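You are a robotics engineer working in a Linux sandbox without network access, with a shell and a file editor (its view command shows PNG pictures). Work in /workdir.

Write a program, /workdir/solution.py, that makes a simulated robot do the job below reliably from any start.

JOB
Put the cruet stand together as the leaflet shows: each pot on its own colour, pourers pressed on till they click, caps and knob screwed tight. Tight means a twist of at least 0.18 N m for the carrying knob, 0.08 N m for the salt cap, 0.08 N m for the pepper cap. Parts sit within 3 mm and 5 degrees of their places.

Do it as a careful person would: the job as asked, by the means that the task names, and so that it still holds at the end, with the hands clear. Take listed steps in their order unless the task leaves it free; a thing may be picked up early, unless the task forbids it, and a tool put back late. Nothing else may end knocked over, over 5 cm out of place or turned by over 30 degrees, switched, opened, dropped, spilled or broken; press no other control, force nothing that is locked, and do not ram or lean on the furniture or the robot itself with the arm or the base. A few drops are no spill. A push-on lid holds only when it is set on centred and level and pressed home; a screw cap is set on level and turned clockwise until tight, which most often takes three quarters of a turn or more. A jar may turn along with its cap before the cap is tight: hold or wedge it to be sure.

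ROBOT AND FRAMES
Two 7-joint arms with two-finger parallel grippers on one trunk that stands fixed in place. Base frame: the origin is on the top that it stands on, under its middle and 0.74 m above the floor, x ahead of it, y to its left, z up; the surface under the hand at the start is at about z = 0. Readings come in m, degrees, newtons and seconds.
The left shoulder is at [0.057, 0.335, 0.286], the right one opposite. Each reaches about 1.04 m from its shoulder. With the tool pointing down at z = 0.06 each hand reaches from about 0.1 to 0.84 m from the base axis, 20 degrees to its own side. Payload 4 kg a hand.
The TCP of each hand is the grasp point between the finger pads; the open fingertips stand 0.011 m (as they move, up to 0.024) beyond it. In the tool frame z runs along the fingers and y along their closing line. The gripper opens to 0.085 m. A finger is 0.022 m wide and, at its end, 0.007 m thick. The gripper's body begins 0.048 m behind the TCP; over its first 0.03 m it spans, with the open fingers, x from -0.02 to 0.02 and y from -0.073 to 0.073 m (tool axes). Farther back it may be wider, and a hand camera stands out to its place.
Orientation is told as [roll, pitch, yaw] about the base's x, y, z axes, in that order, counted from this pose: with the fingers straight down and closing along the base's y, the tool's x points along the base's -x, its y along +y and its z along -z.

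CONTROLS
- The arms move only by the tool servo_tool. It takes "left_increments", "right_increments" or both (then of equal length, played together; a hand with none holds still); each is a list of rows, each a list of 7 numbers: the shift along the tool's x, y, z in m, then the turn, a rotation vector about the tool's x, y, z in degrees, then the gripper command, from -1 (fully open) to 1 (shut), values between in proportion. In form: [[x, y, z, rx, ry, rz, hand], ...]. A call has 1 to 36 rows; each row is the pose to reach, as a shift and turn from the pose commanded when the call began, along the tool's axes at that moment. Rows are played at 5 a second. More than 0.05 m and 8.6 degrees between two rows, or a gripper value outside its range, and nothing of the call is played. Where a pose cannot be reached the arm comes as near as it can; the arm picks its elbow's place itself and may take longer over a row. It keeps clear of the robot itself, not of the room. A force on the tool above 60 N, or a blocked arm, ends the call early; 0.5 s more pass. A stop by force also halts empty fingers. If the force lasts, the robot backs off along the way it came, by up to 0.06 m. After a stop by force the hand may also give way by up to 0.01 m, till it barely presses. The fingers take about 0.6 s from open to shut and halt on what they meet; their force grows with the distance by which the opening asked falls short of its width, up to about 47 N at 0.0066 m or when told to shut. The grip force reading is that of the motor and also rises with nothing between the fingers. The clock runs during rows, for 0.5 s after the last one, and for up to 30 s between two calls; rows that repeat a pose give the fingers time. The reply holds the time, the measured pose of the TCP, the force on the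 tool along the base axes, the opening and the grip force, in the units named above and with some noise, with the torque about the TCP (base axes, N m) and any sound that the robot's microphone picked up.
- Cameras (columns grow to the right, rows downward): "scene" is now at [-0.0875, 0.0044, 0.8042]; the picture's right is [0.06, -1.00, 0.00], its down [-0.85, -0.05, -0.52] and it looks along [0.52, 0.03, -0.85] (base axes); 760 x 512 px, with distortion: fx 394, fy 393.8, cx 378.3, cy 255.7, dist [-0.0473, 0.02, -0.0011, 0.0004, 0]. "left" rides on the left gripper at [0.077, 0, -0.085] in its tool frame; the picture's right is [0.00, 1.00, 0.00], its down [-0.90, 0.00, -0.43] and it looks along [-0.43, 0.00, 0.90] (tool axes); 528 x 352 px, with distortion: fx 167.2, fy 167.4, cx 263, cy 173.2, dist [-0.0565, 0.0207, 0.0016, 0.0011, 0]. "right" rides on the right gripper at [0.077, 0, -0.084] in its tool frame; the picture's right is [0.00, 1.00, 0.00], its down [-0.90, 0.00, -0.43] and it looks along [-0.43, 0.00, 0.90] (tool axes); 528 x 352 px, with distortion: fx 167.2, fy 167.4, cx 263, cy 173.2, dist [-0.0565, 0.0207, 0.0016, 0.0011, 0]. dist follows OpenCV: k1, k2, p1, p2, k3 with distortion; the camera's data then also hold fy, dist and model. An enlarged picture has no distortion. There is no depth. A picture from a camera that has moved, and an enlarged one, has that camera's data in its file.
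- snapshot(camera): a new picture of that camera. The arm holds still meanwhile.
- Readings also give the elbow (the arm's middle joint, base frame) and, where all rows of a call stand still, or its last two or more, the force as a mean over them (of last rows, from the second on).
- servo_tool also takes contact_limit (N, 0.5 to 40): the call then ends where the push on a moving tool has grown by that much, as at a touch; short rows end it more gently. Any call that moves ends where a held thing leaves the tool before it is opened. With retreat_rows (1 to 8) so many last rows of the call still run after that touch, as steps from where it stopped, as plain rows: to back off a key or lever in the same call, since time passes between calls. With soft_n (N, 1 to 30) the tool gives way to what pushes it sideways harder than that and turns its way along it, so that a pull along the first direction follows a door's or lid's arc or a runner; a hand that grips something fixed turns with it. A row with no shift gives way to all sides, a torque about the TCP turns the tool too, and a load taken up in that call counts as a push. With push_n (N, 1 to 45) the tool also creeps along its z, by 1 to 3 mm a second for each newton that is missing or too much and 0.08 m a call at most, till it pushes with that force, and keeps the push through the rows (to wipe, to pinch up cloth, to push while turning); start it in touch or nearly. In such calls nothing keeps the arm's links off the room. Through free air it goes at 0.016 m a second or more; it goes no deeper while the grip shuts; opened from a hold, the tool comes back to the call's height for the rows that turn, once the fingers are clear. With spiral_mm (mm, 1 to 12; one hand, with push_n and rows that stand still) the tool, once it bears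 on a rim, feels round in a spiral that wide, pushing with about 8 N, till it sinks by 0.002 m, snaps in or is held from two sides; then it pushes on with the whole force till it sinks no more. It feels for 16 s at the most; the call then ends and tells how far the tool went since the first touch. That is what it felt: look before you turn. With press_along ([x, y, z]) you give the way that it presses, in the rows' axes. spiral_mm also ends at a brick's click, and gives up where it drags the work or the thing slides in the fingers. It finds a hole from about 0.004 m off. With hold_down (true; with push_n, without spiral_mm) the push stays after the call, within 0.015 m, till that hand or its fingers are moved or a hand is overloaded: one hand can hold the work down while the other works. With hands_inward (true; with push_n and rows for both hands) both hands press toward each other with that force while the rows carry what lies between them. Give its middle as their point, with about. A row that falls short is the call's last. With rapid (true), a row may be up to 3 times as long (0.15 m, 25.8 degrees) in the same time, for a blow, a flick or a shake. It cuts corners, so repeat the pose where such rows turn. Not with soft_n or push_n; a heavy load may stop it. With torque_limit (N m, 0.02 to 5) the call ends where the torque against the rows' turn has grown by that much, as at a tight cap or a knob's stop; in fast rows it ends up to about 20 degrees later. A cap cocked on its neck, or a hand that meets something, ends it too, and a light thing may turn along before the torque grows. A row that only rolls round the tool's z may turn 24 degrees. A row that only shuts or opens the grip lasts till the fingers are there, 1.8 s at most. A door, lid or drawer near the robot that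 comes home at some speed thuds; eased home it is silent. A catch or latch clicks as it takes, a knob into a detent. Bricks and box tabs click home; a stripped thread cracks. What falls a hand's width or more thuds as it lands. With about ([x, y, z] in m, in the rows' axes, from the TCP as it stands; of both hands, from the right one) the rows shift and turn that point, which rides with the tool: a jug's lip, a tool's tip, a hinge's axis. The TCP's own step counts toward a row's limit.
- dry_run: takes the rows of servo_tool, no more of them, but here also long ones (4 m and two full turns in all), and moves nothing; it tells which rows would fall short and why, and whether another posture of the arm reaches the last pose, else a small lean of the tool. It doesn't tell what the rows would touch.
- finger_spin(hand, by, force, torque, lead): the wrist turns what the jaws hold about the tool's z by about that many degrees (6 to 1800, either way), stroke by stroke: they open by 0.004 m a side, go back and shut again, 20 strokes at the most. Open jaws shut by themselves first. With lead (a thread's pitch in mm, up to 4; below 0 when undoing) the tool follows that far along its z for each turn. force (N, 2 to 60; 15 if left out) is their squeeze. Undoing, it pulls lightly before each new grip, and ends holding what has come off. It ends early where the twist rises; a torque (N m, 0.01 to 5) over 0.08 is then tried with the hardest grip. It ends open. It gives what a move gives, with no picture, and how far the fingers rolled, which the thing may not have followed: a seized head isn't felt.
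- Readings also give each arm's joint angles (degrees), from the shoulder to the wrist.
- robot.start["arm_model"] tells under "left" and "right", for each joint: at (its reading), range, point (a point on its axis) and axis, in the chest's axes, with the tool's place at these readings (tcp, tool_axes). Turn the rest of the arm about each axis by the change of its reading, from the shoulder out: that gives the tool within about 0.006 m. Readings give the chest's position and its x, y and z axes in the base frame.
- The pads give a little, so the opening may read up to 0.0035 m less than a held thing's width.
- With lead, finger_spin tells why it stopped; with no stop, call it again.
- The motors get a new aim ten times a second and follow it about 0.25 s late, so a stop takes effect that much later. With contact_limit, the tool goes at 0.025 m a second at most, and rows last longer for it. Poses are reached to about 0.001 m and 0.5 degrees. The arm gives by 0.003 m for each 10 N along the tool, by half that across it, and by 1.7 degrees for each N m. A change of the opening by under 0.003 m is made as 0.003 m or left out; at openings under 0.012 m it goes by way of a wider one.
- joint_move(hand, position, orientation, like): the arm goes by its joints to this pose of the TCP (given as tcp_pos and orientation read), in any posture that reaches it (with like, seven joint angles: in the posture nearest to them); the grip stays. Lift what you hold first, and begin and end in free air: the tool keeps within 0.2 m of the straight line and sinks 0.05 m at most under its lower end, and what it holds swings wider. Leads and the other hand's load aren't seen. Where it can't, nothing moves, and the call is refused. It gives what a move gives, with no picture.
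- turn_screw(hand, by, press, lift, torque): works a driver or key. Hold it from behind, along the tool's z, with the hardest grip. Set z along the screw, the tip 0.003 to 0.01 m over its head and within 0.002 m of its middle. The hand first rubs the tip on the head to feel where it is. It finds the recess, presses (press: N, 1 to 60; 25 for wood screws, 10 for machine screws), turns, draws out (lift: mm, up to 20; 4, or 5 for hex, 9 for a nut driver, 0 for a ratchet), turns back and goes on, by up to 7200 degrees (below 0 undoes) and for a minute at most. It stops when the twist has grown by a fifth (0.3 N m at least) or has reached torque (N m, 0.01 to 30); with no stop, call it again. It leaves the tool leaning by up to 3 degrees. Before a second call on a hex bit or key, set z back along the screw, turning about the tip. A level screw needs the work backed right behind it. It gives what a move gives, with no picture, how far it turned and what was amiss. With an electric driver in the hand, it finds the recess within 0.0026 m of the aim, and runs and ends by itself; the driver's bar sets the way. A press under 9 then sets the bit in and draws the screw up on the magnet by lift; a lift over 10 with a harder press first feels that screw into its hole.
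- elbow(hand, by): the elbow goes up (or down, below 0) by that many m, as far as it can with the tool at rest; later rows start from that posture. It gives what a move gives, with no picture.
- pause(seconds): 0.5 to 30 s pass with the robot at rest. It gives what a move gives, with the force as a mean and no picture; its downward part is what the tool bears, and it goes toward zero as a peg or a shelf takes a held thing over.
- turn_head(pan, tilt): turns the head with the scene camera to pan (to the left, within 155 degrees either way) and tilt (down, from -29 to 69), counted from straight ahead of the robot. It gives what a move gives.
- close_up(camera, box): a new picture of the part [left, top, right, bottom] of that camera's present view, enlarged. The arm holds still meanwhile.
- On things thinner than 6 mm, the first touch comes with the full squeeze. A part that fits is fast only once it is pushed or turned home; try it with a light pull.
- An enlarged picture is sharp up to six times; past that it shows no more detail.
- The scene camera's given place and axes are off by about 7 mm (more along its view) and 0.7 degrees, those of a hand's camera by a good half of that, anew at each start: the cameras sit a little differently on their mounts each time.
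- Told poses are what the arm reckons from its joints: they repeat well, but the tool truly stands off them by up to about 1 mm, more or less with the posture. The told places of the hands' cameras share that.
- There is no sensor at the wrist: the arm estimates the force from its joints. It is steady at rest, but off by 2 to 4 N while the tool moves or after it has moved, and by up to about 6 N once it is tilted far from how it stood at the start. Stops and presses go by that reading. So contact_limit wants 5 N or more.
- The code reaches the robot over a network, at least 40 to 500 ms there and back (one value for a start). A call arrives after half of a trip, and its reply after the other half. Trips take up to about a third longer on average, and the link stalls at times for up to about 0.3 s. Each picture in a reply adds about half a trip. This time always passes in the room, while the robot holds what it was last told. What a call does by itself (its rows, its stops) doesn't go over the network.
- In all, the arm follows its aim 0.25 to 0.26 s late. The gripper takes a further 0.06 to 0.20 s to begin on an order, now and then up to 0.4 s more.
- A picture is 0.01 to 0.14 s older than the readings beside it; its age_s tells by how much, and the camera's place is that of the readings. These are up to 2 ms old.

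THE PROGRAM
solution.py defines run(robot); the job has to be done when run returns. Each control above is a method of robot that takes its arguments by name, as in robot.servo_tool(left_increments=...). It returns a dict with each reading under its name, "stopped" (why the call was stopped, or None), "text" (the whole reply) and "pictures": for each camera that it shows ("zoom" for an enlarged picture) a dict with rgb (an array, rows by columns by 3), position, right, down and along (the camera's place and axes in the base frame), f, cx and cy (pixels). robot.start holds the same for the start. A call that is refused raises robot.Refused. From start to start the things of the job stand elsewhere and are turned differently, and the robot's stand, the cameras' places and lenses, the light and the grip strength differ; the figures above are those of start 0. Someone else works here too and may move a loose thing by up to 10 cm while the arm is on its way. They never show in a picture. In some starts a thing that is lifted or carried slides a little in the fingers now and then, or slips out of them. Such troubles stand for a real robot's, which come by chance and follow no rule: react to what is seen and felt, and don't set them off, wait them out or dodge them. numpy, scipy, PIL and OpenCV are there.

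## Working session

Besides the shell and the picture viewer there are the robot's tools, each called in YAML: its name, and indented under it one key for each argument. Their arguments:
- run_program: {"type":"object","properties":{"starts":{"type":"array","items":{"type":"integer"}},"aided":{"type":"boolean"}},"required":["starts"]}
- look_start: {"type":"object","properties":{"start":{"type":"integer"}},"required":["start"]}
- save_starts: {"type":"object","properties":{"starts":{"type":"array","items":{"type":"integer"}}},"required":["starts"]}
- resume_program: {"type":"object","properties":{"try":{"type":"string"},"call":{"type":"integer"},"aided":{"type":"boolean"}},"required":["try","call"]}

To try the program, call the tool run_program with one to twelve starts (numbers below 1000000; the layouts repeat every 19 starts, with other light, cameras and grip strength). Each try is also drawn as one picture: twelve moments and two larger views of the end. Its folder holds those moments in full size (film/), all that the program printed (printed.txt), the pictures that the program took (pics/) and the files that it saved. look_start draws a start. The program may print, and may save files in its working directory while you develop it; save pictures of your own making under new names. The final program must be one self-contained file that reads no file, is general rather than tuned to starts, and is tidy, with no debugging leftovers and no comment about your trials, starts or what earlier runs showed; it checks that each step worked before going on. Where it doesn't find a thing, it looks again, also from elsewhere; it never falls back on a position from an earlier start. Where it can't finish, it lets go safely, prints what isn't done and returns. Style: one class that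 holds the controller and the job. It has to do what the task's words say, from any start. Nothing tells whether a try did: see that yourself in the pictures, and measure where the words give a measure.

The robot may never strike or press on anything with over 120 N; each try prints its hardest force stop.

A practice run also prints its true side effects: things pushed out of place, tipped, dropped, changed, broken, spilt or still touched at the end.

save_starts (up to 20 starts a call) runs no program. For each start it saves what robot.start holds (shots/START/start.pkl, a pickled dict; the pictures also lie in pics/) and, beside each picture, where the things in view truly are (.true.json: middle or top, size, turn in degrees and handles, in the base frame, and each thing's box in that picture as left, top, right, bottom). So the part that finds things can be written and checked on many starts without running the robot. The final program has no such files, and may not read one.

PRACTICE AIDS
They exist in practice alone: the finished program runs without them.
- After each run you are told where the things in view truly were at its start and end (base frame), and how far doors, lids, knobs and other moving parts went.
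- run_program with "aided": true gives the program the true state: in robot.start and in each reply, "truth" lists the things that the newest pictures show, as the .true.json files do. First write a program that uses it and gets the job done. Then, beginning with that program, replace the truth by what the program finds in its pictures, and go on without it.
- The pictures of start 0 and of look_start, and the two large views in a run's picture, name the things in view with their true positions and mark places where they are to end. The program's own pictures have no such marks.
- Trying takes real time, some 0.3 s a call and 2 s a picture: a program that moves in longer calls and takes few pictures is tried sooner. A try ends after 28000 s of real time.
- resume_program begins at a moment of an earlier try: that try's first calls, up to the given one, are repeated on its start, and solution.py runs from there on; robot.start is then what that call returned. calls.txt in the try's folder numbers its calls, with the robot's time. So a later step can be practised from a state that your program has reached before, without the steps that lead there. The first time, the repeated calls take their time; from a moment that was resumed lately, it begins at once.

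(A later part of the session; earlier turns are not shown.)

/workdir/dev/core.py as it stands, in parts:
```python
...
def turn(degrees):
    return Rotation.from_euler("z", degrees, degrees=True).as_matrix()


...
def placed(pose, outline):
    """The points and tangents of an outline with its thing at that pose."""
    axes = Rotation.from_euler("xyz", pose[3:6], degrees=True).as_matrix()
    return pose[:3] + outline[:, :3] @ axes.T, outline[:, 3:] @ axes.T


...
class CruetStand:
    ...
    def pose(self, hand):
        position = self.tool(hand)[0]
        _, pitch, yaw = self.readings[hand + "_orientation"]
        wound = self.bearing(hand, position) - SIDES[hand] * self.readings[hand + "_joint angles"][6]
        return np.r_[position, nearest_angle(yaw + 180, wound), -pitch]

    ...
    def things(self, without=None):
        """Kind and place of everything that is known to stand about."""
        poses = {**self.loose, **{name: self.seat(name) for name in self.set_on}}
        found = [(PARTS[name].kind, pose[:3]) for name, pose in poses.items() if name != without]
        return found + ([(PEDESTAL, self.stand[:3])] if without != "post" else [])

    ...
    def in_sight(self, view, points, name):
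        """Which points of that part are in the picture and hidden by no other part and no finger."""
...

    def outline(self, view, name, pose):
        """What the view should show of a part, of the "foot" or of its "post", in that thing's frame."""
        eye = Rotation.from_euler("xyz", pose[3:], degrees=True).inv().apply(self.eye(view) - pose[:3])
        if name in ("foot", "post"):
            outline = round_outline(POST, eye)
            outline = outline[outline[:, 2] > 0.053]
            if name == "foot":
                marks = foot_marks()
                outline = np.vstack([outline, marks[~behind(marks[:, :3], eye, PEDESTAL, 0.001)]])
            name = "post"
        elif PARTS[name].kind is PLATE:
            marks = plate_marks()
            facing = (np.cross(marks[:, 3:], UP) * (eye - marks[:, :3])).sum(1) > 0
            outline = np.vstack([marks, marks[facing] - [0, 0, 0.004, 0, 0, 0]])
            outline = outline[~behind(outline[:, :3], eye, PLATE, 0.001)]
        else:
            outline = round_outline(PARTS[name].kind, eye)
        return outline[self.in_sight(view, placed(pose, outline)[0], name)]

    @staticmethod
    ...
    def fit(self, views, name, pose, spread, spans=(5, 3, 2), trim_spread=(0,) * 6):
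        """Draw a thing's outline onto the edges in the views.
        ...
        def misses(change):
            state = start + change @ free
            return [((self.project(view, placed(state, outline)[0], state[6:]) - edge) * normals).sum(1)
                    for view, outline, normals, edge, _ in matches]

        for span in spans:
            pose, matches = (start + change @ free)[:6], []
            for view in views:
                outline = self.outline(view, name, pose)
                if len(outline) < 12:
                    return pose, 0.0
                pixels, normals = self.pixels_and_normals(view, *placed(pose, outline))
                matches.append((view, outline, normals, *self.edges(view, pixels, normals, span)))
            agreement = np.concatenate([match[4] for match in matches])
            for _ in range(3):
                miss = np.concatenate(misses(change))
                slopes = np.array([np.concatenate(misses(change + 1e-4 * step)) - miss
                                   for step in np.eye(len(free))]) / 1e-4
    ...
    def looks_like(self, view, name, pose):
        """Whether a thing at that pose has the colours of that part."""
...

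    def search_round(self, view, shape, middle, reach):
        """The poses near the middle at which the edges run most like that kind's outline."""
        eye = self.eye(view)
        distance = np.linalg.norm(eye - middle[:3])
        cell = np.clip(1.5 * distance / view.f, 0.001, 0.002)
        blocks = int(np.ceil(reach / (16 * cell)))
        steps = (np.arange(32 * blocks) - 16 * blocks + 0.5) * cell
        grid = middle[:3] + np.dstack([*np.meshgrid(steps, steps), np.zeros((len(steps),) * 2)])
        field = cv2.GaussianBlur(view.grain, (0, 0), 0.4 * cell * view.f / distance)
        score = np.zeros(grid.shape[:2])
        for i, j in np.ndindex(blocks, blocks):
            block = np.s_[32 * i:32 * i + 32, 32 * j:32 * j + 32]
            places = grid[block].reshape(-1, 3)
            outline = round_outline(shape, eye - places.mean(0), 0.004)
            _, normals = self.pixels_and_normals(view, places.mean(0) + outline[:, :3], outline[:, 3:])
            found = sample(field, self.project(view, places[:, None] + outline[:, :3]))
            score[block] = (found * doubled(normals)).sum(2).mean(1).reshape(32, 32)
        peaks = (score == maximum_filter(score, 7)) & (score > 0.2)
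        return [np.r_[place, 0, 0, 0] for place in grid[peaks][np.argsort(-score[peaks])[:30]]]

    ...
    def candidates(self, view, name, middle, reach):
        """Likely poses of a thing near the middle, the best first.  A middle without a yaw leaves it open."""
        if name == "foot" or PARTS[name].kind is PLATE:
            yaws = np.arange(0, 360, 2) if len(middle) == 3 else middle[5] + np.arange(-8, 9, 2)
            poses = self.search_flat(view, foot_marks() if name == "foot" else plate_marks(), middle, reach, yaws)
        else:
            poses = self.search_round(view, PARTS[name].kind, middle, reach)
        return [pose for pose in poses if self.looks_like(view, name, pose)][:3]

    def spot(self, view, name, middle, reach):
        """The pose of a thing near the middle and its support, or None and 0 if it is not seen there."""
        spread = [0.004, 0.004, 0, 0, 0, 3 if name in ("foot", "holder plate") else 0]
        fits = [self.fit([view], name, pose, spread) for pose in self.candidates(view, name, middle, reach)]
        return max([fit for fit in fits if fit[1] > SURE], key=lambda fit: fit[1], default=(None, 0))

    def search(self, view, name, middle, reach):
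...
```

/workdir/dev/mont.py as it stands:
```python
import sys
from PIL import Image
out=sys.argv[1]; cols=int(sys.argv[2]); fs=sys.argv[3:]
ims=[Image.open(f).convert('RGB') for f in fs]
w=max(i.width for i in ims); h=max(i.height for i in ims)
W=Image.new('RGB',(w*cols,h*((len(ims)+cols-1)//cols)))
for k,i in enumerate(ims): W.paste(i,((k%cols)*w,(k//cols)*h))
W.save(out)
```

```bash
cd /workdir && sed -n 800,1103p dev/core.py; cat dev/wrap.py; cat solution.py
```

```text
    def pick(self, name):
        """Take a loose part."""
        shape = PARTS[name].kind
        if name not in self.loose:
            self.loose[name] = self.find(name, FLOORS[1])
        hand = self.plan(name)[0]
        above = self.look_from_above(hand, name)
        if self.plan(name)[0] != hand:
            hand = self.plan(name)[0]
            above = self.look_from_above(hand, name)
        _, lean, heading = self.plan(name)
        self.bad_headings.append(heading)
        hold, place = self.hold(shape, lean), self.loose[name]
        self.openings[hand] = shape.width + (0.02 if shape is PLATE else 0.012)
        hover = self.hand_pose(place + np.r_[UP * (shape.profile[-1, 1] - shape.grip + 0.02), 0, 0, 0],
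                               heading, lean, hold)
        self.travel(hand, np.r_[hover[:2], max(hover[2], OVER_PARTS + 0.025), hover[3:]])
        if self.lower(hand, hover) > 0.004:
            raise RuntimeError(f"something is in the way over the {name}")
        beside = self.look_at(hand, name, place)
        flat = 3 * (shape is PLATE)
        found, support = self.fit([above, beside], name, place, [0.003, 0.003, 0.004, 0, 0, flat], (12, 6, 3, 2))
        found[2] = FLOORS[np.abs(FLOORS - found[2]).argmin()] if found[2] < 0.008 else found[2]
        found, support = self.fit([beside], name, found, [0.002, 0.002, 0, 0, 0, flat], (4, 2))
        if support < SURE or np.linalg.norm(found[:2] - place[:2]) > 0.004:
            raise RuntimeError(f"the {name} is not where it was")
        heading += (found[5] - place[5])
        self.loose[name] = found
        goal = self.hand_pose(found, heading, lean, hold)
        self.move(hand, goal + np.r_[0, 0, hover[2] - goal[2] - 0.008, 0, 0])
        short = self.lower(hand, goal)
        if short > 0.0045:
            raise RuntimeError(f"the fingers do not get down beside the {name}")
        width = self.grip(hand, 0)
        position, axes = self.tool(hand)
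        hold = axes.T @ (found[:3] - position) * [1, 0, 1]
        self.held = SimpleNamespace(name=name, hand=hand, hold=hold, lean=self.pose(hand)[4], source=found,
                                    heading=heading, facing=nearest_angle(heading - found[5], 90))
        del self.loose[name]
        if abs(width - shape.width) > 0.004:
            raise RuntimeError(f"the fingers did not close on the {name}")
        self.held.seen = self.see_held()

    def see_held(self):
        """Where the hand's own camera sees the held part: its place in the tool frame, and its lean."""
        held, shape = self.held, PARTS[self.held.name].kind
        position, axes = self.tool(held.hand)
        heading, lean = self.pose(held.hand)[3:]
        pose = np.r_[self.held_place(), 0, lean - held.lean, heading]
        if shape is PLATE:
            pose[4:] = (pose[4], heading) if held.facing < 90 else (-pose[4], heading - 180)
        view = self.look_at(held.hand, held.name, pose, 0.008)
        found, support = self.fit([view], held.name, pose, [0.003, 0.003, 0.003, 0, 3, shape is PLATE], (10, 6, 3, 2))
        upright = axes.T @ Rotation.from_euler("xyz", found[3:], degrees=True).apply(UP)
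        return SimpleNamespace(hold=axes.T @ (found[:3] - position), support=support,
                               lean=np.degrees(np.arctan2(-upright[0], -upright[2])))

    def check_hold(self):
        """Make sure that the part is still in the hand, and allow for it if it has slid."""
        held = self.held
        if self.readings[held.hand + "_grip_width"] < PARTS[held.name].kind.width - 0.006:
            raise RuntimeError(f"the {held.name} has slipped out")
        seen = self.see_held()
        slid, tipped = seen.hold - held.seen.hold, seen.lean - held.seen.lean
        if seen.support > SURE and (np.linalg.norm(slid) > 0.002 or abs(tipped) > 2.5):
            held.hold, held.lean, held.seen = held.hold + slid * [1, 0, 1], held.lean + tipped, seen

    def aim(self, name):
        """Where the held part has to come down: over its hole, or over the part that takes it."""
        hand, onto = self.held.hand, PARTS[name].onto
        if PARTS[name].kind is SLEEVE:
            view = self.look(hand, box_around(self.stand, 0.012, 0.09, 0.16))
            pose, support = self.fit([view], "post", self.stand, [0.001, 0.001, 0, 0, 0, 0], (8, 4, 2))
        elif onto:
            view = self.look_at(hand, onto, self.seat(onto))
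            pose, support = self.fit([view], onto, self.seat(onto), [0.001, 0.001, 0, 0, 0, 0], (6, 3, 2))
        else:
            return self.seat(name)[:2]
        near = support > SURE and np.linalg.norm(pose[:2] - self.seat(name)[:2]) < 0.0025
        return pose[:2] if near else self.seat(name)[:2]

    def bring(self, name):
        """Carry the held part over its seat, and return the hand's pose with the part set on."""
        held, shape = self.held, PARTS[name].kind
        hand, camera = held.hand, "scene" if shape is PLATE else held.hand

        def over(place, height):
            return self.hand_pose(np.r_[place[:2], height], heading, held.lean, held.hold)

        for _ in range(4):
            headings, cost = self.rate_headings(hand, name, self.seat(name), held.lean, True)
            heading = headings[int(held.facing > 90) if shape is PLATE else cost.argmin()]
            goal = over(self.seat(name), OVER_STAND)
            self.travel(hand, goal, goal[2] - OVER_STAND)
            self.check_hold()
            if self.track_stand(camera):
                continue
            if shape is PLATE:
                heading = nearest_angle(self.stand[5] + 180 * (held.facing > 90), heading)
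            elif shape.meets < 0.14:
                self.move(hand, over(self.seat(name), OVER_STAND - 0.003))
                if self.lower(hand, over(self.seat(name), shape.meets + 0.025), 8) > 0.004:
                    raise RuntimeError(f"something is in the way of the {name}")
                self.check_hold()
                if self.track_stand(camera):
                    continue
            place = self.aim(name)
            for height in (0.014, 0.008, 0.004):
                self.follow(hand, [over(place, shape.meets + height)], step=0.004, contact_limit=8)
            return over(place, shape.rests)
        raise RuntimeError("the stand does not stay in one place")

    def insert(self, name):
        """Lower the held part onto its seat, feeling for the way in where it bears on a rim."""
        hand, shape = self.held.hand, PARTS[name].kind
        slack = min((shape.meets - shape.rests) / 2, 0.003)
        for spiral in (3, 4, 6):
            goal = self.bring(name)
            self.lower(hand, goal - [0, 0, 0.003, 0, 0])
            for _ in range(2):
                if self.pose(hand)[2] - goal[2] > slack:
                    self.play(hand, [self.pose(hand)] * 8, push_n=10, spiral_mm=spiral)
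                    self.lower(hand, np.r_[self.pose(hand)[:2], goal[2] - 0.003, self.pose(hand)[3:]], 8)
            if self.pose(hand)[2] - goal[2] <= slack:
                self.held = None
                self.set_on.append(name)
                self.grip(hand, shape.width + (0.02 if shape is PLATE else 0.008))
                return hand
        raise RuntimeError(f"the {name} does not go onto its seat")

    def withdraw(self, hand):
        """Take the open hand up and clear of the stand."""
        pose = self.pose(hand)
        self.move(hand, self.ceiling(hand, np.r_[pose[:2], max(pose[2] + 0.03, OVER_STAND + 0.028), pose[3:]]))

    def put_back(self):
        """Set the held part down where it was taken from, and let go."""
        held = self.held
        if self.readings[held.hand + "_grip_width"] > PARTS[held.name].kind.width - 0.006:
            goal = self.hand_pose(held.source, held.heading, held.lean, held.hold)
            if np.linalg.norm(self.held_place()[:2] - held.source[:2]) > 0.01:
                self.travel(held.hand, goal + [0, 0, OVER_PARTS, 0, 0], goal[2] - held.source[2])
            self.lower(held.hand, goal - [0, 0, 0.008, 0, 0])
            self.loose[held.name] = held.source
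        self.held = None
        self.grip(held.hand, PARTS[held.name].kind.width + 0.012)

    # --------------------------------------------------------------- fastening

    def come_onto(self, hand, name, heading, lean, opening, height):
        """Bring the empty hand down over a part on the stand, with that part's underside at that height."""
        hold = self.hold(PARTS[name].kind, lean)
        self.openings[hand] = opening
        self.travel(hand, self.hand_pose(np.r_[self.seat(name)[:2], OVER_STAND + 0.01], heading, lean, hold))
        self.track_stand(hand)
        goal = self.hand_pose(np.r_[self.seat(name)[:2], height], heading, lean, hold)
        if self.lower(hand, goal) > 0.003:
            raise RuntimeError(f"the fingers do not get down to the {name}")

    def screw_knob(self, hand, name):
        """Spin the knob down its thread till the wrist feels the twist."""
        pose = self.pose(hand)
        self.move(hand, np.r_[pose[:3], self.bearing(hand, pose) + 90, 0])
        rolled = 0
        for by in (720, 720, 540, 180, 120, 90, 90, 90):
            reply = self.call("finger_spin", hand=hand, by=by, force=20, torque=KNOB_TWIST, lead=1.0)
            rolled += by
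            if "rose to the torque" in reply["text"]:
                return
        raise RuntimeError(f"the {name} does not get tight")

    def press_pourer(self, hand, name):
        """Press on the pourer's shoulder, with the fingertips on both sides of its spout, till it clicks."""
        start = self.pose(hand)
        self.move(hand, start + [0, 0, 0.022, 0, 0])
        self.grip(hand, 0.012)
        self.lower(hand, start + [0, 0, 0.008, 0, 0])
        for push in (20, 30, 40, 45, 45):
            if not any("snap" in sound or "click" in sound for sound in self.sounds):
                self.play(hand, [self.pose(hand)] * 8, push_n=push)
        self.openings[hand] = 0.012
        self.follow(hand, [self.pose(hand) + [0, 0, 0.03, 0, 0]])
        if not any("snap" in sound or "click" in sound for sound in self.sounds):
            raise RuntimeError(f"the {name} does not click")

    def twist(self, hand, place):
        """The torque on the tool about the upright axis through a place."""
        lever = self.tool(hand)[0] - place[:3]
        force = np.array(self.readings[hand + "_force"])
        return self.readings[hand + "_wrist_torque"][2] + np.cross(lever, force)[2]

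    def screw_cap(self, hand, name):
        """Turn the cap in short strokes, pressing the shaker onto the foot so that it cannot spin freely.

        The twist that a stroke has left is the step in the wrist's torque as the fingers let go.
        """
        options, steps = [], 2 * CAP_SWEEP // 5 + 1
        for side in SIDES:
            for lean in CAP.leans:
                headings, cost = self.rate_headings(side, name, self.seat(name), lean, True)
                cost = np.convolve(cost, np.ones(steps) / steps, "valid") + 0.3 * (side != hand)
                options.append((cost.min(), side, lean, headings[cost.argmin() + steps // 2]))
        _, best_hand, lean, middle = min(options)
        opening, hold = CAP.width + 0.006, self.hold(CAP, lean)
        self.withdraw(hand)
        hand = best_hand
        self.come_onto(hand, name, middle, lean, CAP.width + 0.01, CAP.rests - 0.002)
        place = self.seat(name)
        for stroke in range(18):
            place[2] = max(CAP.rests - 0.002 - 0.0004 * stroke, CAP.seat - 0.0005)
            arc = [self.hand_pose(place, middle + angle, lean, hold) for angle in np.linspace(CAP_SWEEP, -CAP_SWEEP, 11)]
            self.openings[hand] = opening
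            self.play(hand, [pose + [0, 0, 0.01 * (stroke > 0), 0, 0] for pose in arc[::-1][0 if stroke else 5:]])
            self.move(hand, arc[0])
            self.grip(hand, 0)
            self.play(hand, [self.pose(hand)] * 3 + arc[1:], push_n=20 if stroke < 13 else 26)
            loaded = self.twist(hand, place)
            self.grip(hand, opening)
            if stroke >= 8 and loaded - self.twist(hand, place) >= CAP_TWIST:
                return hand
        raise RuntimeError(f"the {name} does not get tight")

    # --------------------------------------------------------------------- job

    def confirm(self, hand, name):
        """See that a part stands on its seat."""
        for wound in (0, -60, 60):
            pose = self.pose(hand)
            if wound:
                self.travel(hand, np.r_[self.seat(name)[:2], 0.23, self.bearing(hand, pose) + wound, 0])
            self.track_stand(hand)
            seat = self.seat(name)
            view = self.look_at(hand, name, seat)
            pose, support = self.fit([view], name, seat, [0.002, 0.002, 0, 0, 0, 0])
            if support > SURE and np.linalg.norm(pose[:2] - seat[:2]) < 0.0025:
                return
        raise RuntimeError(f"the {name} is not seen on its seat")

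    def mount(self, name):
        shape = PARTS[name].kind
        self.sounds.clear()
        self.pick(name)
        hand = self.insert(name)
        if shape is PLATE:
            pose = self.pose(hand)
            self.move(hand, pose - np.r_[tool_axes(*pose[3:])[:, 2] * 0.05, 0, 0])
        elif shape is KNOB:
            self.screw_knob(hand, name)
        elif shape is POURER:
            self.press_pourer(hand, name)
        elif shape is CAP:
            hand = self.screw_cap(hand, name)
        self.withdraw(hand)
        self.confirm(hand, name)

    def let_go(self):
        if self.held:
            self.put_back()
        for hand in SIDES:
            if self.pose(hand)[2] < OVER_STAND:
                self.withdraw(hand)

    def persist(self, step, *arguments):
        """Do a step, and begin it anew, with empty hands, where it goes wrong."""
        for tries_left in range(4, -1, -1):
            try:
                return step(*arguments)
            except RuntimeError as trouble:
                if not tries_left:
                    raise
                print(f"{trouble}: trying again")
                self.let_go()

    def assemble(self):
        self.take_posture()
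        self.call("turn_head", pan=0, tilt=60)
        self.lenses["scene"] = self.call("snapshot", camera="scene")["pictures"]["scene"]
        for hand in SIDES:
            self.persist(self.calibrate_hand, hand)
        self.persist(self.calibrate_head)
        self.survey()
        for name in PARTS:
            self.bad_headings.clear()
            self.persist(self.mount, name)
            self.done.append(name)
            print(f"{name}: in place")

    def run(self):
        try:
            self.assemble()
        except RuntimeError as trouble:
            print(f"giving up: {trouble}")
        try:
            self.let_go()
            for hand in SIDES:
                self.park(hand)
        except RuntimeError as trouble:
            print(f"while clearing the hands: {trouble}")
        left = [name for name in PARTS if name not in self.done]
        print("not done: " + ", ".join(left) if left else "the cruet stand is complete")


def run(robot):
    CruetStand(robot).run()
"""development wrapper: logs what core does against the truth"""
import sys,pickle,time,traceback,builtins,numpy as np,cv2
sys.path.insert(0,'/workdir/dev')
import core
from core import *
def r1(a,k=1e3): return np.round(np.array(a,float)*k,1).tolist()
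class Dev(CruetStand):
    def __init__(s,robot):
        s.f=open('dev.txt','w'); s.truth={}; s.n=0; s.pics=[]; s.depth=0
        super().__init__(robot); s.keep(robot.start)
    def log(s,*a): print('%d %.0f'%(s.n,s.readings.get('clock',0)),*a,file=s.f,flush=True)
    def keep(s,r):
        for t in r.get('truth',[]): s.truth[t['name']]=t
    def call(s,c,**a):
        r=super().call(c,**a); s.n+=1; s.keep(r)
        if c not in('close_up','snapshot'):
            h=a.get('hand') or ('left' if 'left_increments' in a else 'right')
            ex=[l[:110] for l in r['text'].split('\n') if not l.startswith(('clock','left_','right_','chest','head pan'))]
            ex=['TOUCH' if 'force on the tool changed' in l else l for l in ex]
            s.log('  .',c[:5],h[0],len(a.get(h+'_increments',[])),{k:v for k,v in a.items() if k in('contact_limit','push_n','spiral_mm','by')} or '',r1(r[h+'_tcp_pos']),r1(s.pose(h)[3:],1),'F',r[h+'_force'],'Tz',r[h+'_wrist_torque'][2],'w',r[h+'_grip_width'],'J67',r[h+'_joint angles'][5:],ex or '')
        elif c=='close_up': s.lastpic=r['pictures']['zoom']
        return r
    def look(s,cam,pts):
        v=super().look(cam,pts); v.n=s.n
        s.pics.append(dict(n=s.n,cam=cam,pic={**s.lastpic,'rgb':None},tool=v.tool,opening=v.opening,truth=dict(s.truth),state=pickle.dumps((s.stand,s.loose,s.held,s.set_on,s.trims)),jpg=cv2.imencode('.jpg',s.lastpic['rgb'],[1,97])[1],by=sys._getframe(1).f_code.co_name+'<'+sys._getframe(2).f_code.co_name))
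        return v
    def err(s,name,pose):
        t=s.truth.get('cruet stand foot' if name in('foot','post') else name)
        if not t: return ''
        return 'err %s z%.0f tilt %s'%(r1(pose[:2]-np.array(t['centre'][:2])),(pose[2]-t['foot_top_z'][0])*1e3,t['tilt'])+(' yaw %.1f'%nearest_angle(pose[5]-t['yaw'],0) if name in('foot','holder plate') else '')
    def fit(s,views,name,pose,*a,**k):
        p,sup=super().fit(views,name,pose,*a,**k); by=sys._getframe(1).f_code.co_name
        if by not in('spot','<listcomp>') : s.log('  fit',by,[v.n for v in views][:3],name,'sup %.2f'%sup,r1(p[:3]),'moved',r1(p[:3]-pose[:3]),r1(p[3:]-pose[3:],1),s.err(name,p))
        return p,sup
    def spot(s,v,name,m,reach):
        p,sup=super().spot(v,name,m,reach); s.log('  spot',sys._getframe(1).f_code.co_name,v.n,name,'sup %.2f'%sup,'' if p is None else s.err(name,p)); return p,sup
    def see_held(s):
        r=super().see_held(); h=s.held; t=s.truth.get(h.name); tr=''
        if t:
            p,R=s.tool(h.hand); tr='true %s tilt %s'%(r1(R.T@(np.array(t['centre'])-[0,0,t['size'][2]/2]-p)-h.hold),t['tilt'])
        s.log(' held',h.name,'seen-hold',r1(r.hold-h.hold),'lean %.1f'%(r.lean-h.lean),'sup %.2f'%r.support,tr); return r
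    def plan(s,name):
        r=super().plan(name); s.log(' plan',name,r[0],r[1],round(r[2])); return r
    def twist(s,h,p):
        t=super().twist(h,p); s.tw=getattr(s,'tw',[])+[t]
        if len(s.tw)%2==0: s.log(' twist %.3f'%(s.tw[-2]-s.tw[-1]))
        return t
    def mount(s,name):
        s.log('== mount',name)
        try: super().mount(name)
        except RuntimeError as e: s.log('!! trouble',name,e); raise
        t=s.truth.get(name); s.log('== done',name,t and (t['centre'],t['foot_top_z'],t['tilt']))
    def run(s):
        try: super().run()
        except Exception: s.log('!! crash',traceback.format_exc()); print('CRASH',traceback.format_exc()[-700:])
        finally: pickle.dump((s.pics,{k:v for k,v in s.robot.start.items()}),open('log.pkl','wb'))
def run(robot):
    out=[]; core.print=lambda *a:out.append(' '.join(map(str,a)))
    Dev(robot).run()
    print([l for l in out if 'in place' not in l])
import sys
sys.path.insert(0,'/workdir/dev')
from wrap import run
```

```bash
cd /workdir && cat dev/off.py dev/data.py dev/t6.py; ls runs | tail -30; cat dev/last.sh
```

```text
"""offline helpers"""
import pickle,numpy as np,cv2,sys
from types import SimpleNamespace
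from core import *
from data import *
def make(start):
    return CruetStand(SimpleNamespace(start=start))
def view(s,cam,p,tool=None,opening=None):
    image=cv2.GaussianBlur(p['rgb'].astype(np.float32),(0,0),.8); o,a=s.told_camera(p)
    return SimpleNamespace(camera=cam,image=image,rgb=p['rgb'],grain=grain(image),origin=o,axes=a,f=p['f'],centre=np.array([p['cx'],p['cy']]),tool=tool,opening=opening)
def recall(s,e):
    s.stand,s.loose,s.held,s.set_on,s.trims=pickle.loads(e['state'])
    if e['tool']:
        from scipy.spatial.transform import Rotation
        s.readings[e['cam']+'_tcp_pos']=e['tool'][0]; s.readings[e['cam']+'_orientation']=Rotation.from_matrix(e['tool'][1]*[-1,1,-1]).as_euler('xyz',degrees=True)
    return view(s,e['cam'],{**e['pic'],'rgb':cv2.imdecode(e['jpg'],1)},e['tool'],e['opening'])
def tpose(t): return np.array([*t['centre'][:2],t['foot_top_z'][0],0,0,t['yaw']],float)
def overlay(s,v,P,scale=2):
    im=cv2.resize(v.rgb,None,fx=scale,fy=scale,interpolation=cv2.INTER_CUBIC); px=(s.project(v,P)+.5)*scale-.5
    for p in px: cv2.circle(im,(int(round(p[0])),int(round(p[1]))),1,(0,255,255),-1)
    return im
import glob,pickle,re,numpy as np,cv2
def runs(*pre):
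    out={}
    for p in pre or ('017','018'):
        for d in sorted(glob.glob(f'/workdir/runs/{p}_start*')): out[int(d.split('start')[-1])]=d
    return dict(sorted(out.items()))
def load(d): return pickle.load(open(d+'/log.pkl','rb'))
def save(path,ims,cols,size=None):
    if size: ims=[cv2.resize(i,None,fx=min(size[0]/i.shape[1],size[1]/i.shape[0]),fy=min(size[0]/i.shape[1],size[1]/i.shape[0]),interpolation=cv2.INTER_AREA) for i in ims]
    h=max(i.shape[0] for i in ims); w=max(i.shape[1] for i in ims)
    W=np.zeros((h*((len(ims)+cols-1)//cols),w*cols,3),np.uint8)
    for k,i in enumerate(ims): W[(k//cols)*h:(k//cols)*h+i.shape[0],(k%cols)*w:(k%cols)*w+i.shape[1]]=i
    cv2.imwrite(path,W[...,::-1])
from off import *; import time,collections
cal=pickle.load(open('/tmp/cal2.pkl','rb')); TP=collections.defaultdict(list); FP=collections.defaultdict(list)
for st,d in list(runs().items())[::2]:
    L,start=load(d); s=make(start)
    for h in cal[st]: s.trims[h]=cal[st][h][0]
    T=L[-1]['truth']; s.stand=tpose(T['cruet stand foot']); s.loose={n:tpose(T[n]) for n in PARTS}
    for e in L:
        if e['tag'] not in PARTS: continue
        v=view(s,e['cam'],e['pic'],e['pose'],e['w']); g=s.loose[e['tag']]
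        for n in PARTS:
            if n=='holder plate' and e['tag']!=n: continue
            p,sup=s.spot(v,n,g,.015 if n==e['tag'] else .06)
            if n==e['tag']: TP[n].append((round(sup,2),0 if p is None else round(1e3*np.linalg.norm(p[:2]-g[:2]),1)))
            elif p is not None and np.linalg.norm(p[:2]-s.loose[n][:2])>.006: FP[n].append((round(sup,2),st,e['tag']))
for n in PARTS: print(n,[(float(a),float(b)) for a,b in TP[n]],'FALSE',[(float(a),b,c) for a,b,c in FP[n]])
004_start3
005_start3
006_start3
007_start3
008_start3
009_start3
010_start3
011_start3
012_start3
013_start3
014_start3
015_start3
016_start0
016_start1
016_start4
017_start1
017_start8
017_start9
018_start10
018_start11
018_start12
018_start13
018_start15
018_start16
018_start18
018_start2
018_start4
018_start5
018_start6
018_start7
#!/bin/bash
# last.sh [cols] : montage of the newest run's pictures
d=$(ls -d /workdir/runs/* | tail -1); echo $d
python3 /workdir/dev/mont.py /tmp/a.png ${1:-3} $(ls $d/pics/*.png | grep -v -e 000_ -e _scene)
```

```bash
cd /workdir/dev && python3 - <<'E'
s=open('core.py').read()
s=s.replace('''    def outline(self, view, name, pose):
        """What the view should show of a part, of the "foot" or of its "post", in that thing's frame."""
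''','''    def outline(self, view, name, pose):
        """What the view should show of a part, of the "foot" or of its "post", in that thing's frame.

        Returns that, and which share it is of what the thing would show if nothing were in the way.
        """
''')
s=s.replace('''        return outline[self.in_sight(view, placed(pose, outline)[0], name)]
''','''        seen = self.in_sight(view, placed(pose, outline)[0], name)
        return outline[seen], seen.mean()
''')
s=s.replace("outline = self.outline(view, name, pose)\n","outline, _ = self.outline(view, name, pose)\n")
s=s.replace('''        fits = [self.fit([view], name, pose, spread) for pose in self.candidates(view, name, middle, reach)]
        return max(''','''        fits = [self.fit([view], name, pose, spread) for pose in self.candidates(view, name, middle, reach)]
        fits = [(pose, support * min(self.outline(view, name, pose)[1] / 0.7, 1)) for pose, support in fits]
        return max(''')
s=s.replace('''        return [pose for pose in poses if self.looks_like(view, name, pose)][:3]
''','''        return [pose for pose in poses if self.vacant(name, pose) and self.looks_like(view, name, pose)][:3]
''')
s=s.replace('''    def search_round(self''','''    def vacant(self, name, pose):
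        """Whether a loose part could stand there: off the foot, the plate and the other parts."""
        if name in ("foot", "holder plate"):
            return True
        for slab in (self.stand, self.loose.get("holder plate")):
            if slab is not None and (np.abs((pose - slab)[:3] @ turn(slab[5]))[:2] < [0.104, 0.063]).all():
                return False
        return all(np.linalg.norm(pose[:2] - place[:2]) > shape.profile[0, 0]
                   for shape, place in self.things(without=name))

    def search_round(self''')
open('core.py','w').write(s)
E
time python3 t6.py 2>&1 | cut -c1-420
```

```text
holder plate [(0.0, 0.0), (0.85, 0.7), (0.85, 0.6), (0.87, 0.9), (0.89, 1.8), (0.82, 0.4), (0.84, 1.2), (0.88, 0.7)] FALSE []
handle sleeve [(0.83, 0.3), (0.78, 1.1), (0.79, 0.7), (0.83, 0.7), (0.79, 0.5), (0.8, 0.4), (0.85, 1.1), (0.75, 1.0)] FALSE [(0.34, 1, 'carrying knob'), (0.34, 8, 'piri-piri bottle'), (0.33, 8, 'carrying knob'), (0.44, 8, 'pepper shaker'), (0.3, 12, 'toothpick pot'), (0.37, 15, 'piri-piri bottle'), (0.42, 15, 'pepper shaker'), (0.35, 18, 'pepper shaker')]
carrying knob [(0.91, 0.8), (0.89, 0.1), (0.96, 1.6), (0.92, 0.5), (0.92, 0.7), (0.9, 1.4), (0.92, 1.8), (0.96, 1.7)] FALSE [(0.51, 4, 'salt shaker'), (0.42, 4, 'piri-piri bottle'), (0.36, 4, 'pepper cap'), (0.38, 4, 'oil pourer'), (0.33, 4, 'oil cruet'), (0.31, 6, 'salt shaker'), (0.37, 6, 'oil cruet'), (0.45, 8, 'pepper shaker'), (0.3, 8, 'handle sleeve'), (0.35, 8, 'vinegar cruet'), (0.35, 12, 'toothpick pot'), (0
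oil cruet [(0.67, 0.1), (0.65, 0.9), (0.61, 1.0), (0.76, 0.7), (0.69, 1.2), (0.73, 0.5), (0.72, 0.9), (0.64, 0.2)] FALSE []
vinegar cruet [(0.76, 0.2), (0.66, 0.9), (0.64, 0.5), (0.77, 0.5), (0.74, 0.8), (0.68, 0.2), (0.77, 0.9), (0.72, 0.5)] FALSE [(0.35, 12, 'vinegar pourer')]
oil pourer [(0.79, 0.3), (0.74, 1.4), (0.71, 0.9), (0.87, 0.9), (0.8, 1.0), (0.77, 0.5), (0.81, 1.2), (0.82, 0.2)] FALSE []
vinegar pourer [(0.82, 1.1), (0.73, 1.1), (0.73, 0.6), (0.78, 1.1), (0.83, 0.8), (0.78, 0.6), (0.8, 0.8), (0.8, 0.0)] FALSE []
salt shaker [(0.62, 0.4), (0.58, 0.9), (0.63, 0.6), (0.62, 0.8), (0.63, 0.6), (0.65, 0.4), (0.58, 1.1), (0.53, 0.8)] FALSE [(0.35, 1, 'handle sleeve'), (0.33, 1, 'carrying knob'), (0.32, 4, 'vinegar cruet'), (0.37, 12, 'pepper shaker'), (0.4, 15, 'vinegar cruet'), (0.32, 18, 'pepper shaker')]
pepper shaker [(0.66, 0.5), (0.67, 0.3), (0.68, 1.1), (0.65, 0.7), (0.59, 0.5), (0.64, 1.1), (0.65, 1.9), (0.65, 1.2)] FALSE []
salt cap [(0.83, 0.8), (0.85, 0.8), (0.85, 1.6), (0.83, 1.7), (0.87, 0.8), (0.84, 1.2), (0.81, 0.9), (0.87, 2.0)] FALSE [(0.35, 1, 'piri-piri bottle'), (0.34, 1, 'handle sleeve'), (0.32, 4, 'salt shaker'), (0.32, 6, 'piri-piri bottle'), (0.32, 8, 'piri-piri bottle'), (0.35, 10, 'vinegar cruet'), (0.33, 15, 'piri-piri bottle'), (0.32, 15, 'toothpick pot')]
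pepper cap [(0.81, 1.0), (0.74, 0.8), (0.71, 1.3), (0.69, 0.6), (0.71, 0.8), (0.64, 0.4), (0.69, 2.8), (0.74, 1.3)] FALSE [(0.36, 4, 'oil pourer'), (0.35, 8, 'salt cap'), (0.36, 18, 'oil pourer')]
piri-piri bottle [(0.67, 0.3), (0.57, 0.9), (0.6, 1.2), (0.62, 1.0), (0.59, 0.9), (0.54, 0.8), (0.64, 0.9), (0.64, 1.0)] FALSE [(0.34, 1, 'toothpick pot'), (0.32, 10, 'salt shaker')]
toothpick pot [(0.7, 0.5), (0.82, 0.5), (0.8, 1.1), (0.73, 0.2), (0.82, 0.6), (0.76, 0.9), (0.74, 1.7), (0.87, 1.4)] FALSE []
real	2m18.176s
user	2m19.271s
sys	0m0.927s
```

run_program:
  starts: [3,5,0]
  aided: true

```text
start 3: the program ran to its end; ended at 194 s after 42 calls; force stops 0; side effects: none; picture: runs/019_start3/film.png
truly, at the start (base frame, m): cruet stand foot middle [0.492, -0.03, 0.079], turned 88.0 degrees; holder plate middle [0.437, -0.29, 0.012], turned 90.0 degrees; handle sleeve middle [0.4, 0.3, 0.054], turned 90.0 degrees; oil cruet middle [0.553, -0.352, 0.059], turned 90.0 degrees; vinegar cruet middle [0.553, -0.228, 0.059], turned 90.0 degrees; salt shaker middle [0.47, 0.16, 0.034], turned 90.0 degrees; pepper shaker middle [0.47, 0.23, 0.034], turned 90.0 degrees; piri-piri bottle middle [0.4, 0.16, 0.047], turned 90.0 degrees; toothpick pot middle [0.4, 0.23, 0.041], turned 90.0 degrees; carrying knob middle [0.51, 0.314, 0.019], turned 113.0 degrees; oil pourer middle [0.613, -0.318, 0.023], turned 90.0 degrees; vinegar pourer middle [0.613, -0.262, 0.023], turned 90.0 degrees; salt cap middle [0.545, 0.16, 0.011], turned 90.0 degrees; pepper cap middle [0.529, 0.223, 0.011], turned 91.0 degrees; shaker tray middle [0.505, 0.23, 0.013], turned 90.0 degrees; cruet stand leaflet middle [0.186, 0.003, 0.133], turned 96.0 degrees
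truly, at the end (base frame, m): cruet stand foot middle [0.492, -0.03, 0.079], turned 88.0 degrees; holder plate middle [0.437, -0.29, 0.012], turned 90.0 degrees; handle sleeve middle [0.4, 0.3, 0.054], turned 90.0 degrees; oil cruet middle [0.553, -0.352, 0.059], turned 90.0 degrees; vinegar cruet middle [0.553, -0.228, 0.059], turned 90.0 degrees; salt shaker middle [0.47, 0.16, 0.034], turned 90.0 degrees; pepper shaker middle [0.47, 0.23, 0.034], turned 90.0 degrees; piri-piri bottle middle [0.4, 0.16, 0.047], turned 90.0 degrees; toothpick pot middle [0.4, 0.23, 0.041], turned 90.0 degrees; carrying knob middle [0.51, 0.314, 0.019], turned 113.0 degrees; oil pourer middle [0.613, -0.318, 0.023], turned 90.0 degrees; vinegar pourer middle [0.613, -0.262, 0.023], turned 90.0 degrees; salt cap middle [0.545, 0.16, 0.011], turned 90.0 degrees; pepper cap middle [0.529, 0.223, 0.011], turned 91.0 degrees; cruet tray middle [0.505, -0.29, 0.006], turned 90.0 degrees; shaker tray middle [0.505, 0.23, 0.013], turned 90.0 degrees
['the foot is not where it was: trying again', 'the foot is not where it was: trying again', 'the foot is not where it was: trying again', 'the foot is not where it was: trying again', 'giving up: the foot is not where it was', 'not done: holder plate, handle sleeve, carrying knob, oil cruet, vinegar cruet, oil pourer, vinegar pourer, salt shaker, pepper shaker, salt cap, pepper cap, piri-piri bottle, toothpick pot']

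start 5: the program ran to its end; ended at 187 s after 43 calls; force stops 0; side effects: none; picture: runs/019_start5/film.png
truly, at the start (base frame, m): cruet stand foot middle [0.482, -0.041, 0.079], turned 88.0 degrees; holder plate middle [0.437, -0.29, 0.012], turned 90.0 degrees; handle sleeve middle [0.4, 0.307, 0.054], turned 88.0 degrees; oil cruet middle [0.553, -0.352, 0.059], turned 90.0 degrees; vinegar cruet middle [0.553, -0.228, 0.059], turned 90.0 degrees; salt shaker middle [0.464, 0.164, 0.034], turned 88.0 degrees; pepper shaker middle [0.455, 0.225, 0.034], turned -174.0 degrees; piri-piri bottle middle [0.394, 0.167, 0.047], turned 88.0 degrees; toothpick pot middle [0.397, 0.237, 0.041], turned 88.0 degrees; carrying knob middle [0.524, 0.308, 0.019], turned 111.0 degrees; oil pourer middle [0.613, -0.318, 0.023], turned 90.0 degrees; vinegar pourer middle [0.613, -0.262, 0.023], turned 90.0 degrees; salt cap middle [0.539, 0.161, 0.011], turned 88.0 degrees; pepper cap middle [0.542, 0.231, 0.011], turned 88.0 degrees; shaker tray middle [0.502, 0.233, 0.013], turned 88.0 degrees; cruet stand leaflet middle [0.211, -0.033, 0.133], turned 84.0 degrees
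truly, at the end (base frame, m): cruet stand foot middle [0.482, -0.041, 0.079], turned 88.0 degrees; holder plate middle [0.437, -0.29, 0.012], turned 90.0 degrees; handle sleeve middle [0.4, 0.307, 0.054], turned 88.0 degrees; oil cruet middle [0.553, -0.352, 0.059], turned 90.0 degrees; vinegar cruet middle [0.553, -0.228, 0.059], turned 90.0 degrees; salt shaker middle [0.464, 0.164, 0.034], turned 88.0 degrees; pepper shaker middle [0.455, 0.225, 0.034], turned -174.0 degrees; piri-piri bottle middle [0.394, 0.167, 0.047], turned 88.0 degrees; toothpick pot middle [0.397, 0.237, 0.041], turned 88.0 degrees; carrying knob middle [0.524, 0.308, 0.019], turned 111.0 degrees; oil pourer middle [0.613, -0.318, 0.023], turned 90.0 degrees; vinegar pourer middle [0.613, -0.262, 0.023], turned 90.0 degrees; salt cap middle [0.539, 0.161, 0.011], turned 88.0 degrees; pepper cap middle [0.542, 0.231, 0.011], turned 88.0 degrees; cruet tray middle [0.505, -0.29, 0.006], turned 90.0 degrees; shaker tray middle [0.502, 0.233, 0.013], turned 88.0 degrees
['the foot is not where it was: trying again', 'the foot is not where it was: trying again', 'the foot is not where it was: trying again', 'the foot is not where it was: trying again', 'giving up: the foot is not where it was', 'not done: holder plate, handle sleeve, carrying knob, oil cruet, vinegar cruet, oil pourer, vinegar pourer, salt shaker, pepper shaker, salt cap, pepper cap, piri-piri bottle, toothpick pot']

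start 0: the program ran to its end; ended at 265 s after 95 calls; force stops 0; side effects: none; picture: runs/019_start0/film.png
truly, at the start (base frame, m): cruet stand foot middle [0.444, -0.025, 0.079], turned 144.0 degrees; holder plate middle [0.585, -0.249, 0.012], turned 135.0 degrees; handle sleeve middle [0.131, 0.137, 0.054], turned 138.0 degrees; oil cruet middle [0.711, -0.211, 0.059], turned 135.0 degrees; vinegar cruet middle [0.623, -0.123, 0.059], turned 135.0 degrees; salt shaker middle [0.282, 0.096, 0.034], turned 138.0 degrees; pepper shaker middle [0.23, 0.143, 0.034], turned 138.0 degrees; piri-piri bottle middle [0.236, 0.044, 0.047], turned 138.0 degrees; toothpick pot middle [0.184, 0.091, 0.041], turned 138.0 degrees; carrying knob middle [0.202, 0.211, 0.019], turned -134.0 degrees; oil pourer middle [0.729, -0.145, 0.023], turned 135.0 degrees; vinegar pourer middle [0.689, -0.105, 0.023], turned 135.0 degrees; salt cap middle [0.359, 0.173, 0.011], turned -104.0 degrees; pepper cap middle [0.28, 0.199, 0.011], turned 138.0 degrees; cruet stand leaflet middle [0.23, -0.218, 0.133], turned 137.0 degrees; cruet tray middle [0.633, -0.201, 0.006], turned 135.0 degrees
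truly, at the end (base frame, m): cruet stand foot middle [0.444, -0.025, 0.079], turned 144.0 degrees; holder plate middle [0.444, -0.025, 0.038], turned 144.0 degrees; handle sleeve middle [0.131, 0.137, 0.054], turned 138.0 degrees; oil cruet middle [0.711, -0.211, 0.059], turned 135.0 degrees; vinegar cruet middle [0.623, -0.123, 0.059], turned 135.0 degrees; salt shaker middle [0.282, 0.096, 0.034], turned 138.0 degrees; pepper shaker middle [0.23, 0.143, 0.034], turned 138.0 degrees; piri-piri bottle middle [0.236, 0.044, 0.047], turned 138.0 degrees; toothpick pot middle [0.184, 0.091, 0.041], turned 138.0 degrees; carrying knob middle [0.202, 0.211, 0.019], turned -134.0 degrees; oil pourer middle [0.729, -0.145, 0.023], turned 135.0 degrees; vinegar pourer middle [0.689, -0.105, 0.023], turned 135.0 degrees; salt cap middle [0.359, 0.173, 0.011], turned -104.0 degrees; pepper cap middle [0.28, 0.199, 0.011], turned 138.0 degrees; cruet tray middle [0.633, -0.201, 0.006], turned 135.0 degrees; cruet stand leaflet middle [0.23, -0.218, 0.133], turned 137.0 degrees
CRASH dev/core.py", line 820, in pick
    hand = self.plan(name)[0]
           ~~~~~~~~~^^^^^^
  File "/workdir/dev/wrap.py", line 43, in plan
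    r=super().plan(name); s.log(' plan',name,r[0],r[1],round(r[2])); return r
  File "/workdir/dev/core.py", line 431, in plan
    _, bringing = self.rate_headings(hand, name, self.seat(name), lean, True)
                                                 ~~~~~~~~~^^^^^^
  File "/workdir/dev/core.py", line 360, in seat
    x, y = (0, 0) if part.kind in (PLATE, SLEEVE, KNOB) else SPOTS[part.colour][:2]
                     ^^^^^^^^^^^^^^^^^^^^^^^^^^^^^^^^^^
ValueError: The truth value of an array with more than one element is ambiguous. Use a.any() or a.all()

['the foot is not where it was: trying again', 'the foot is not where it was: trying again']
```

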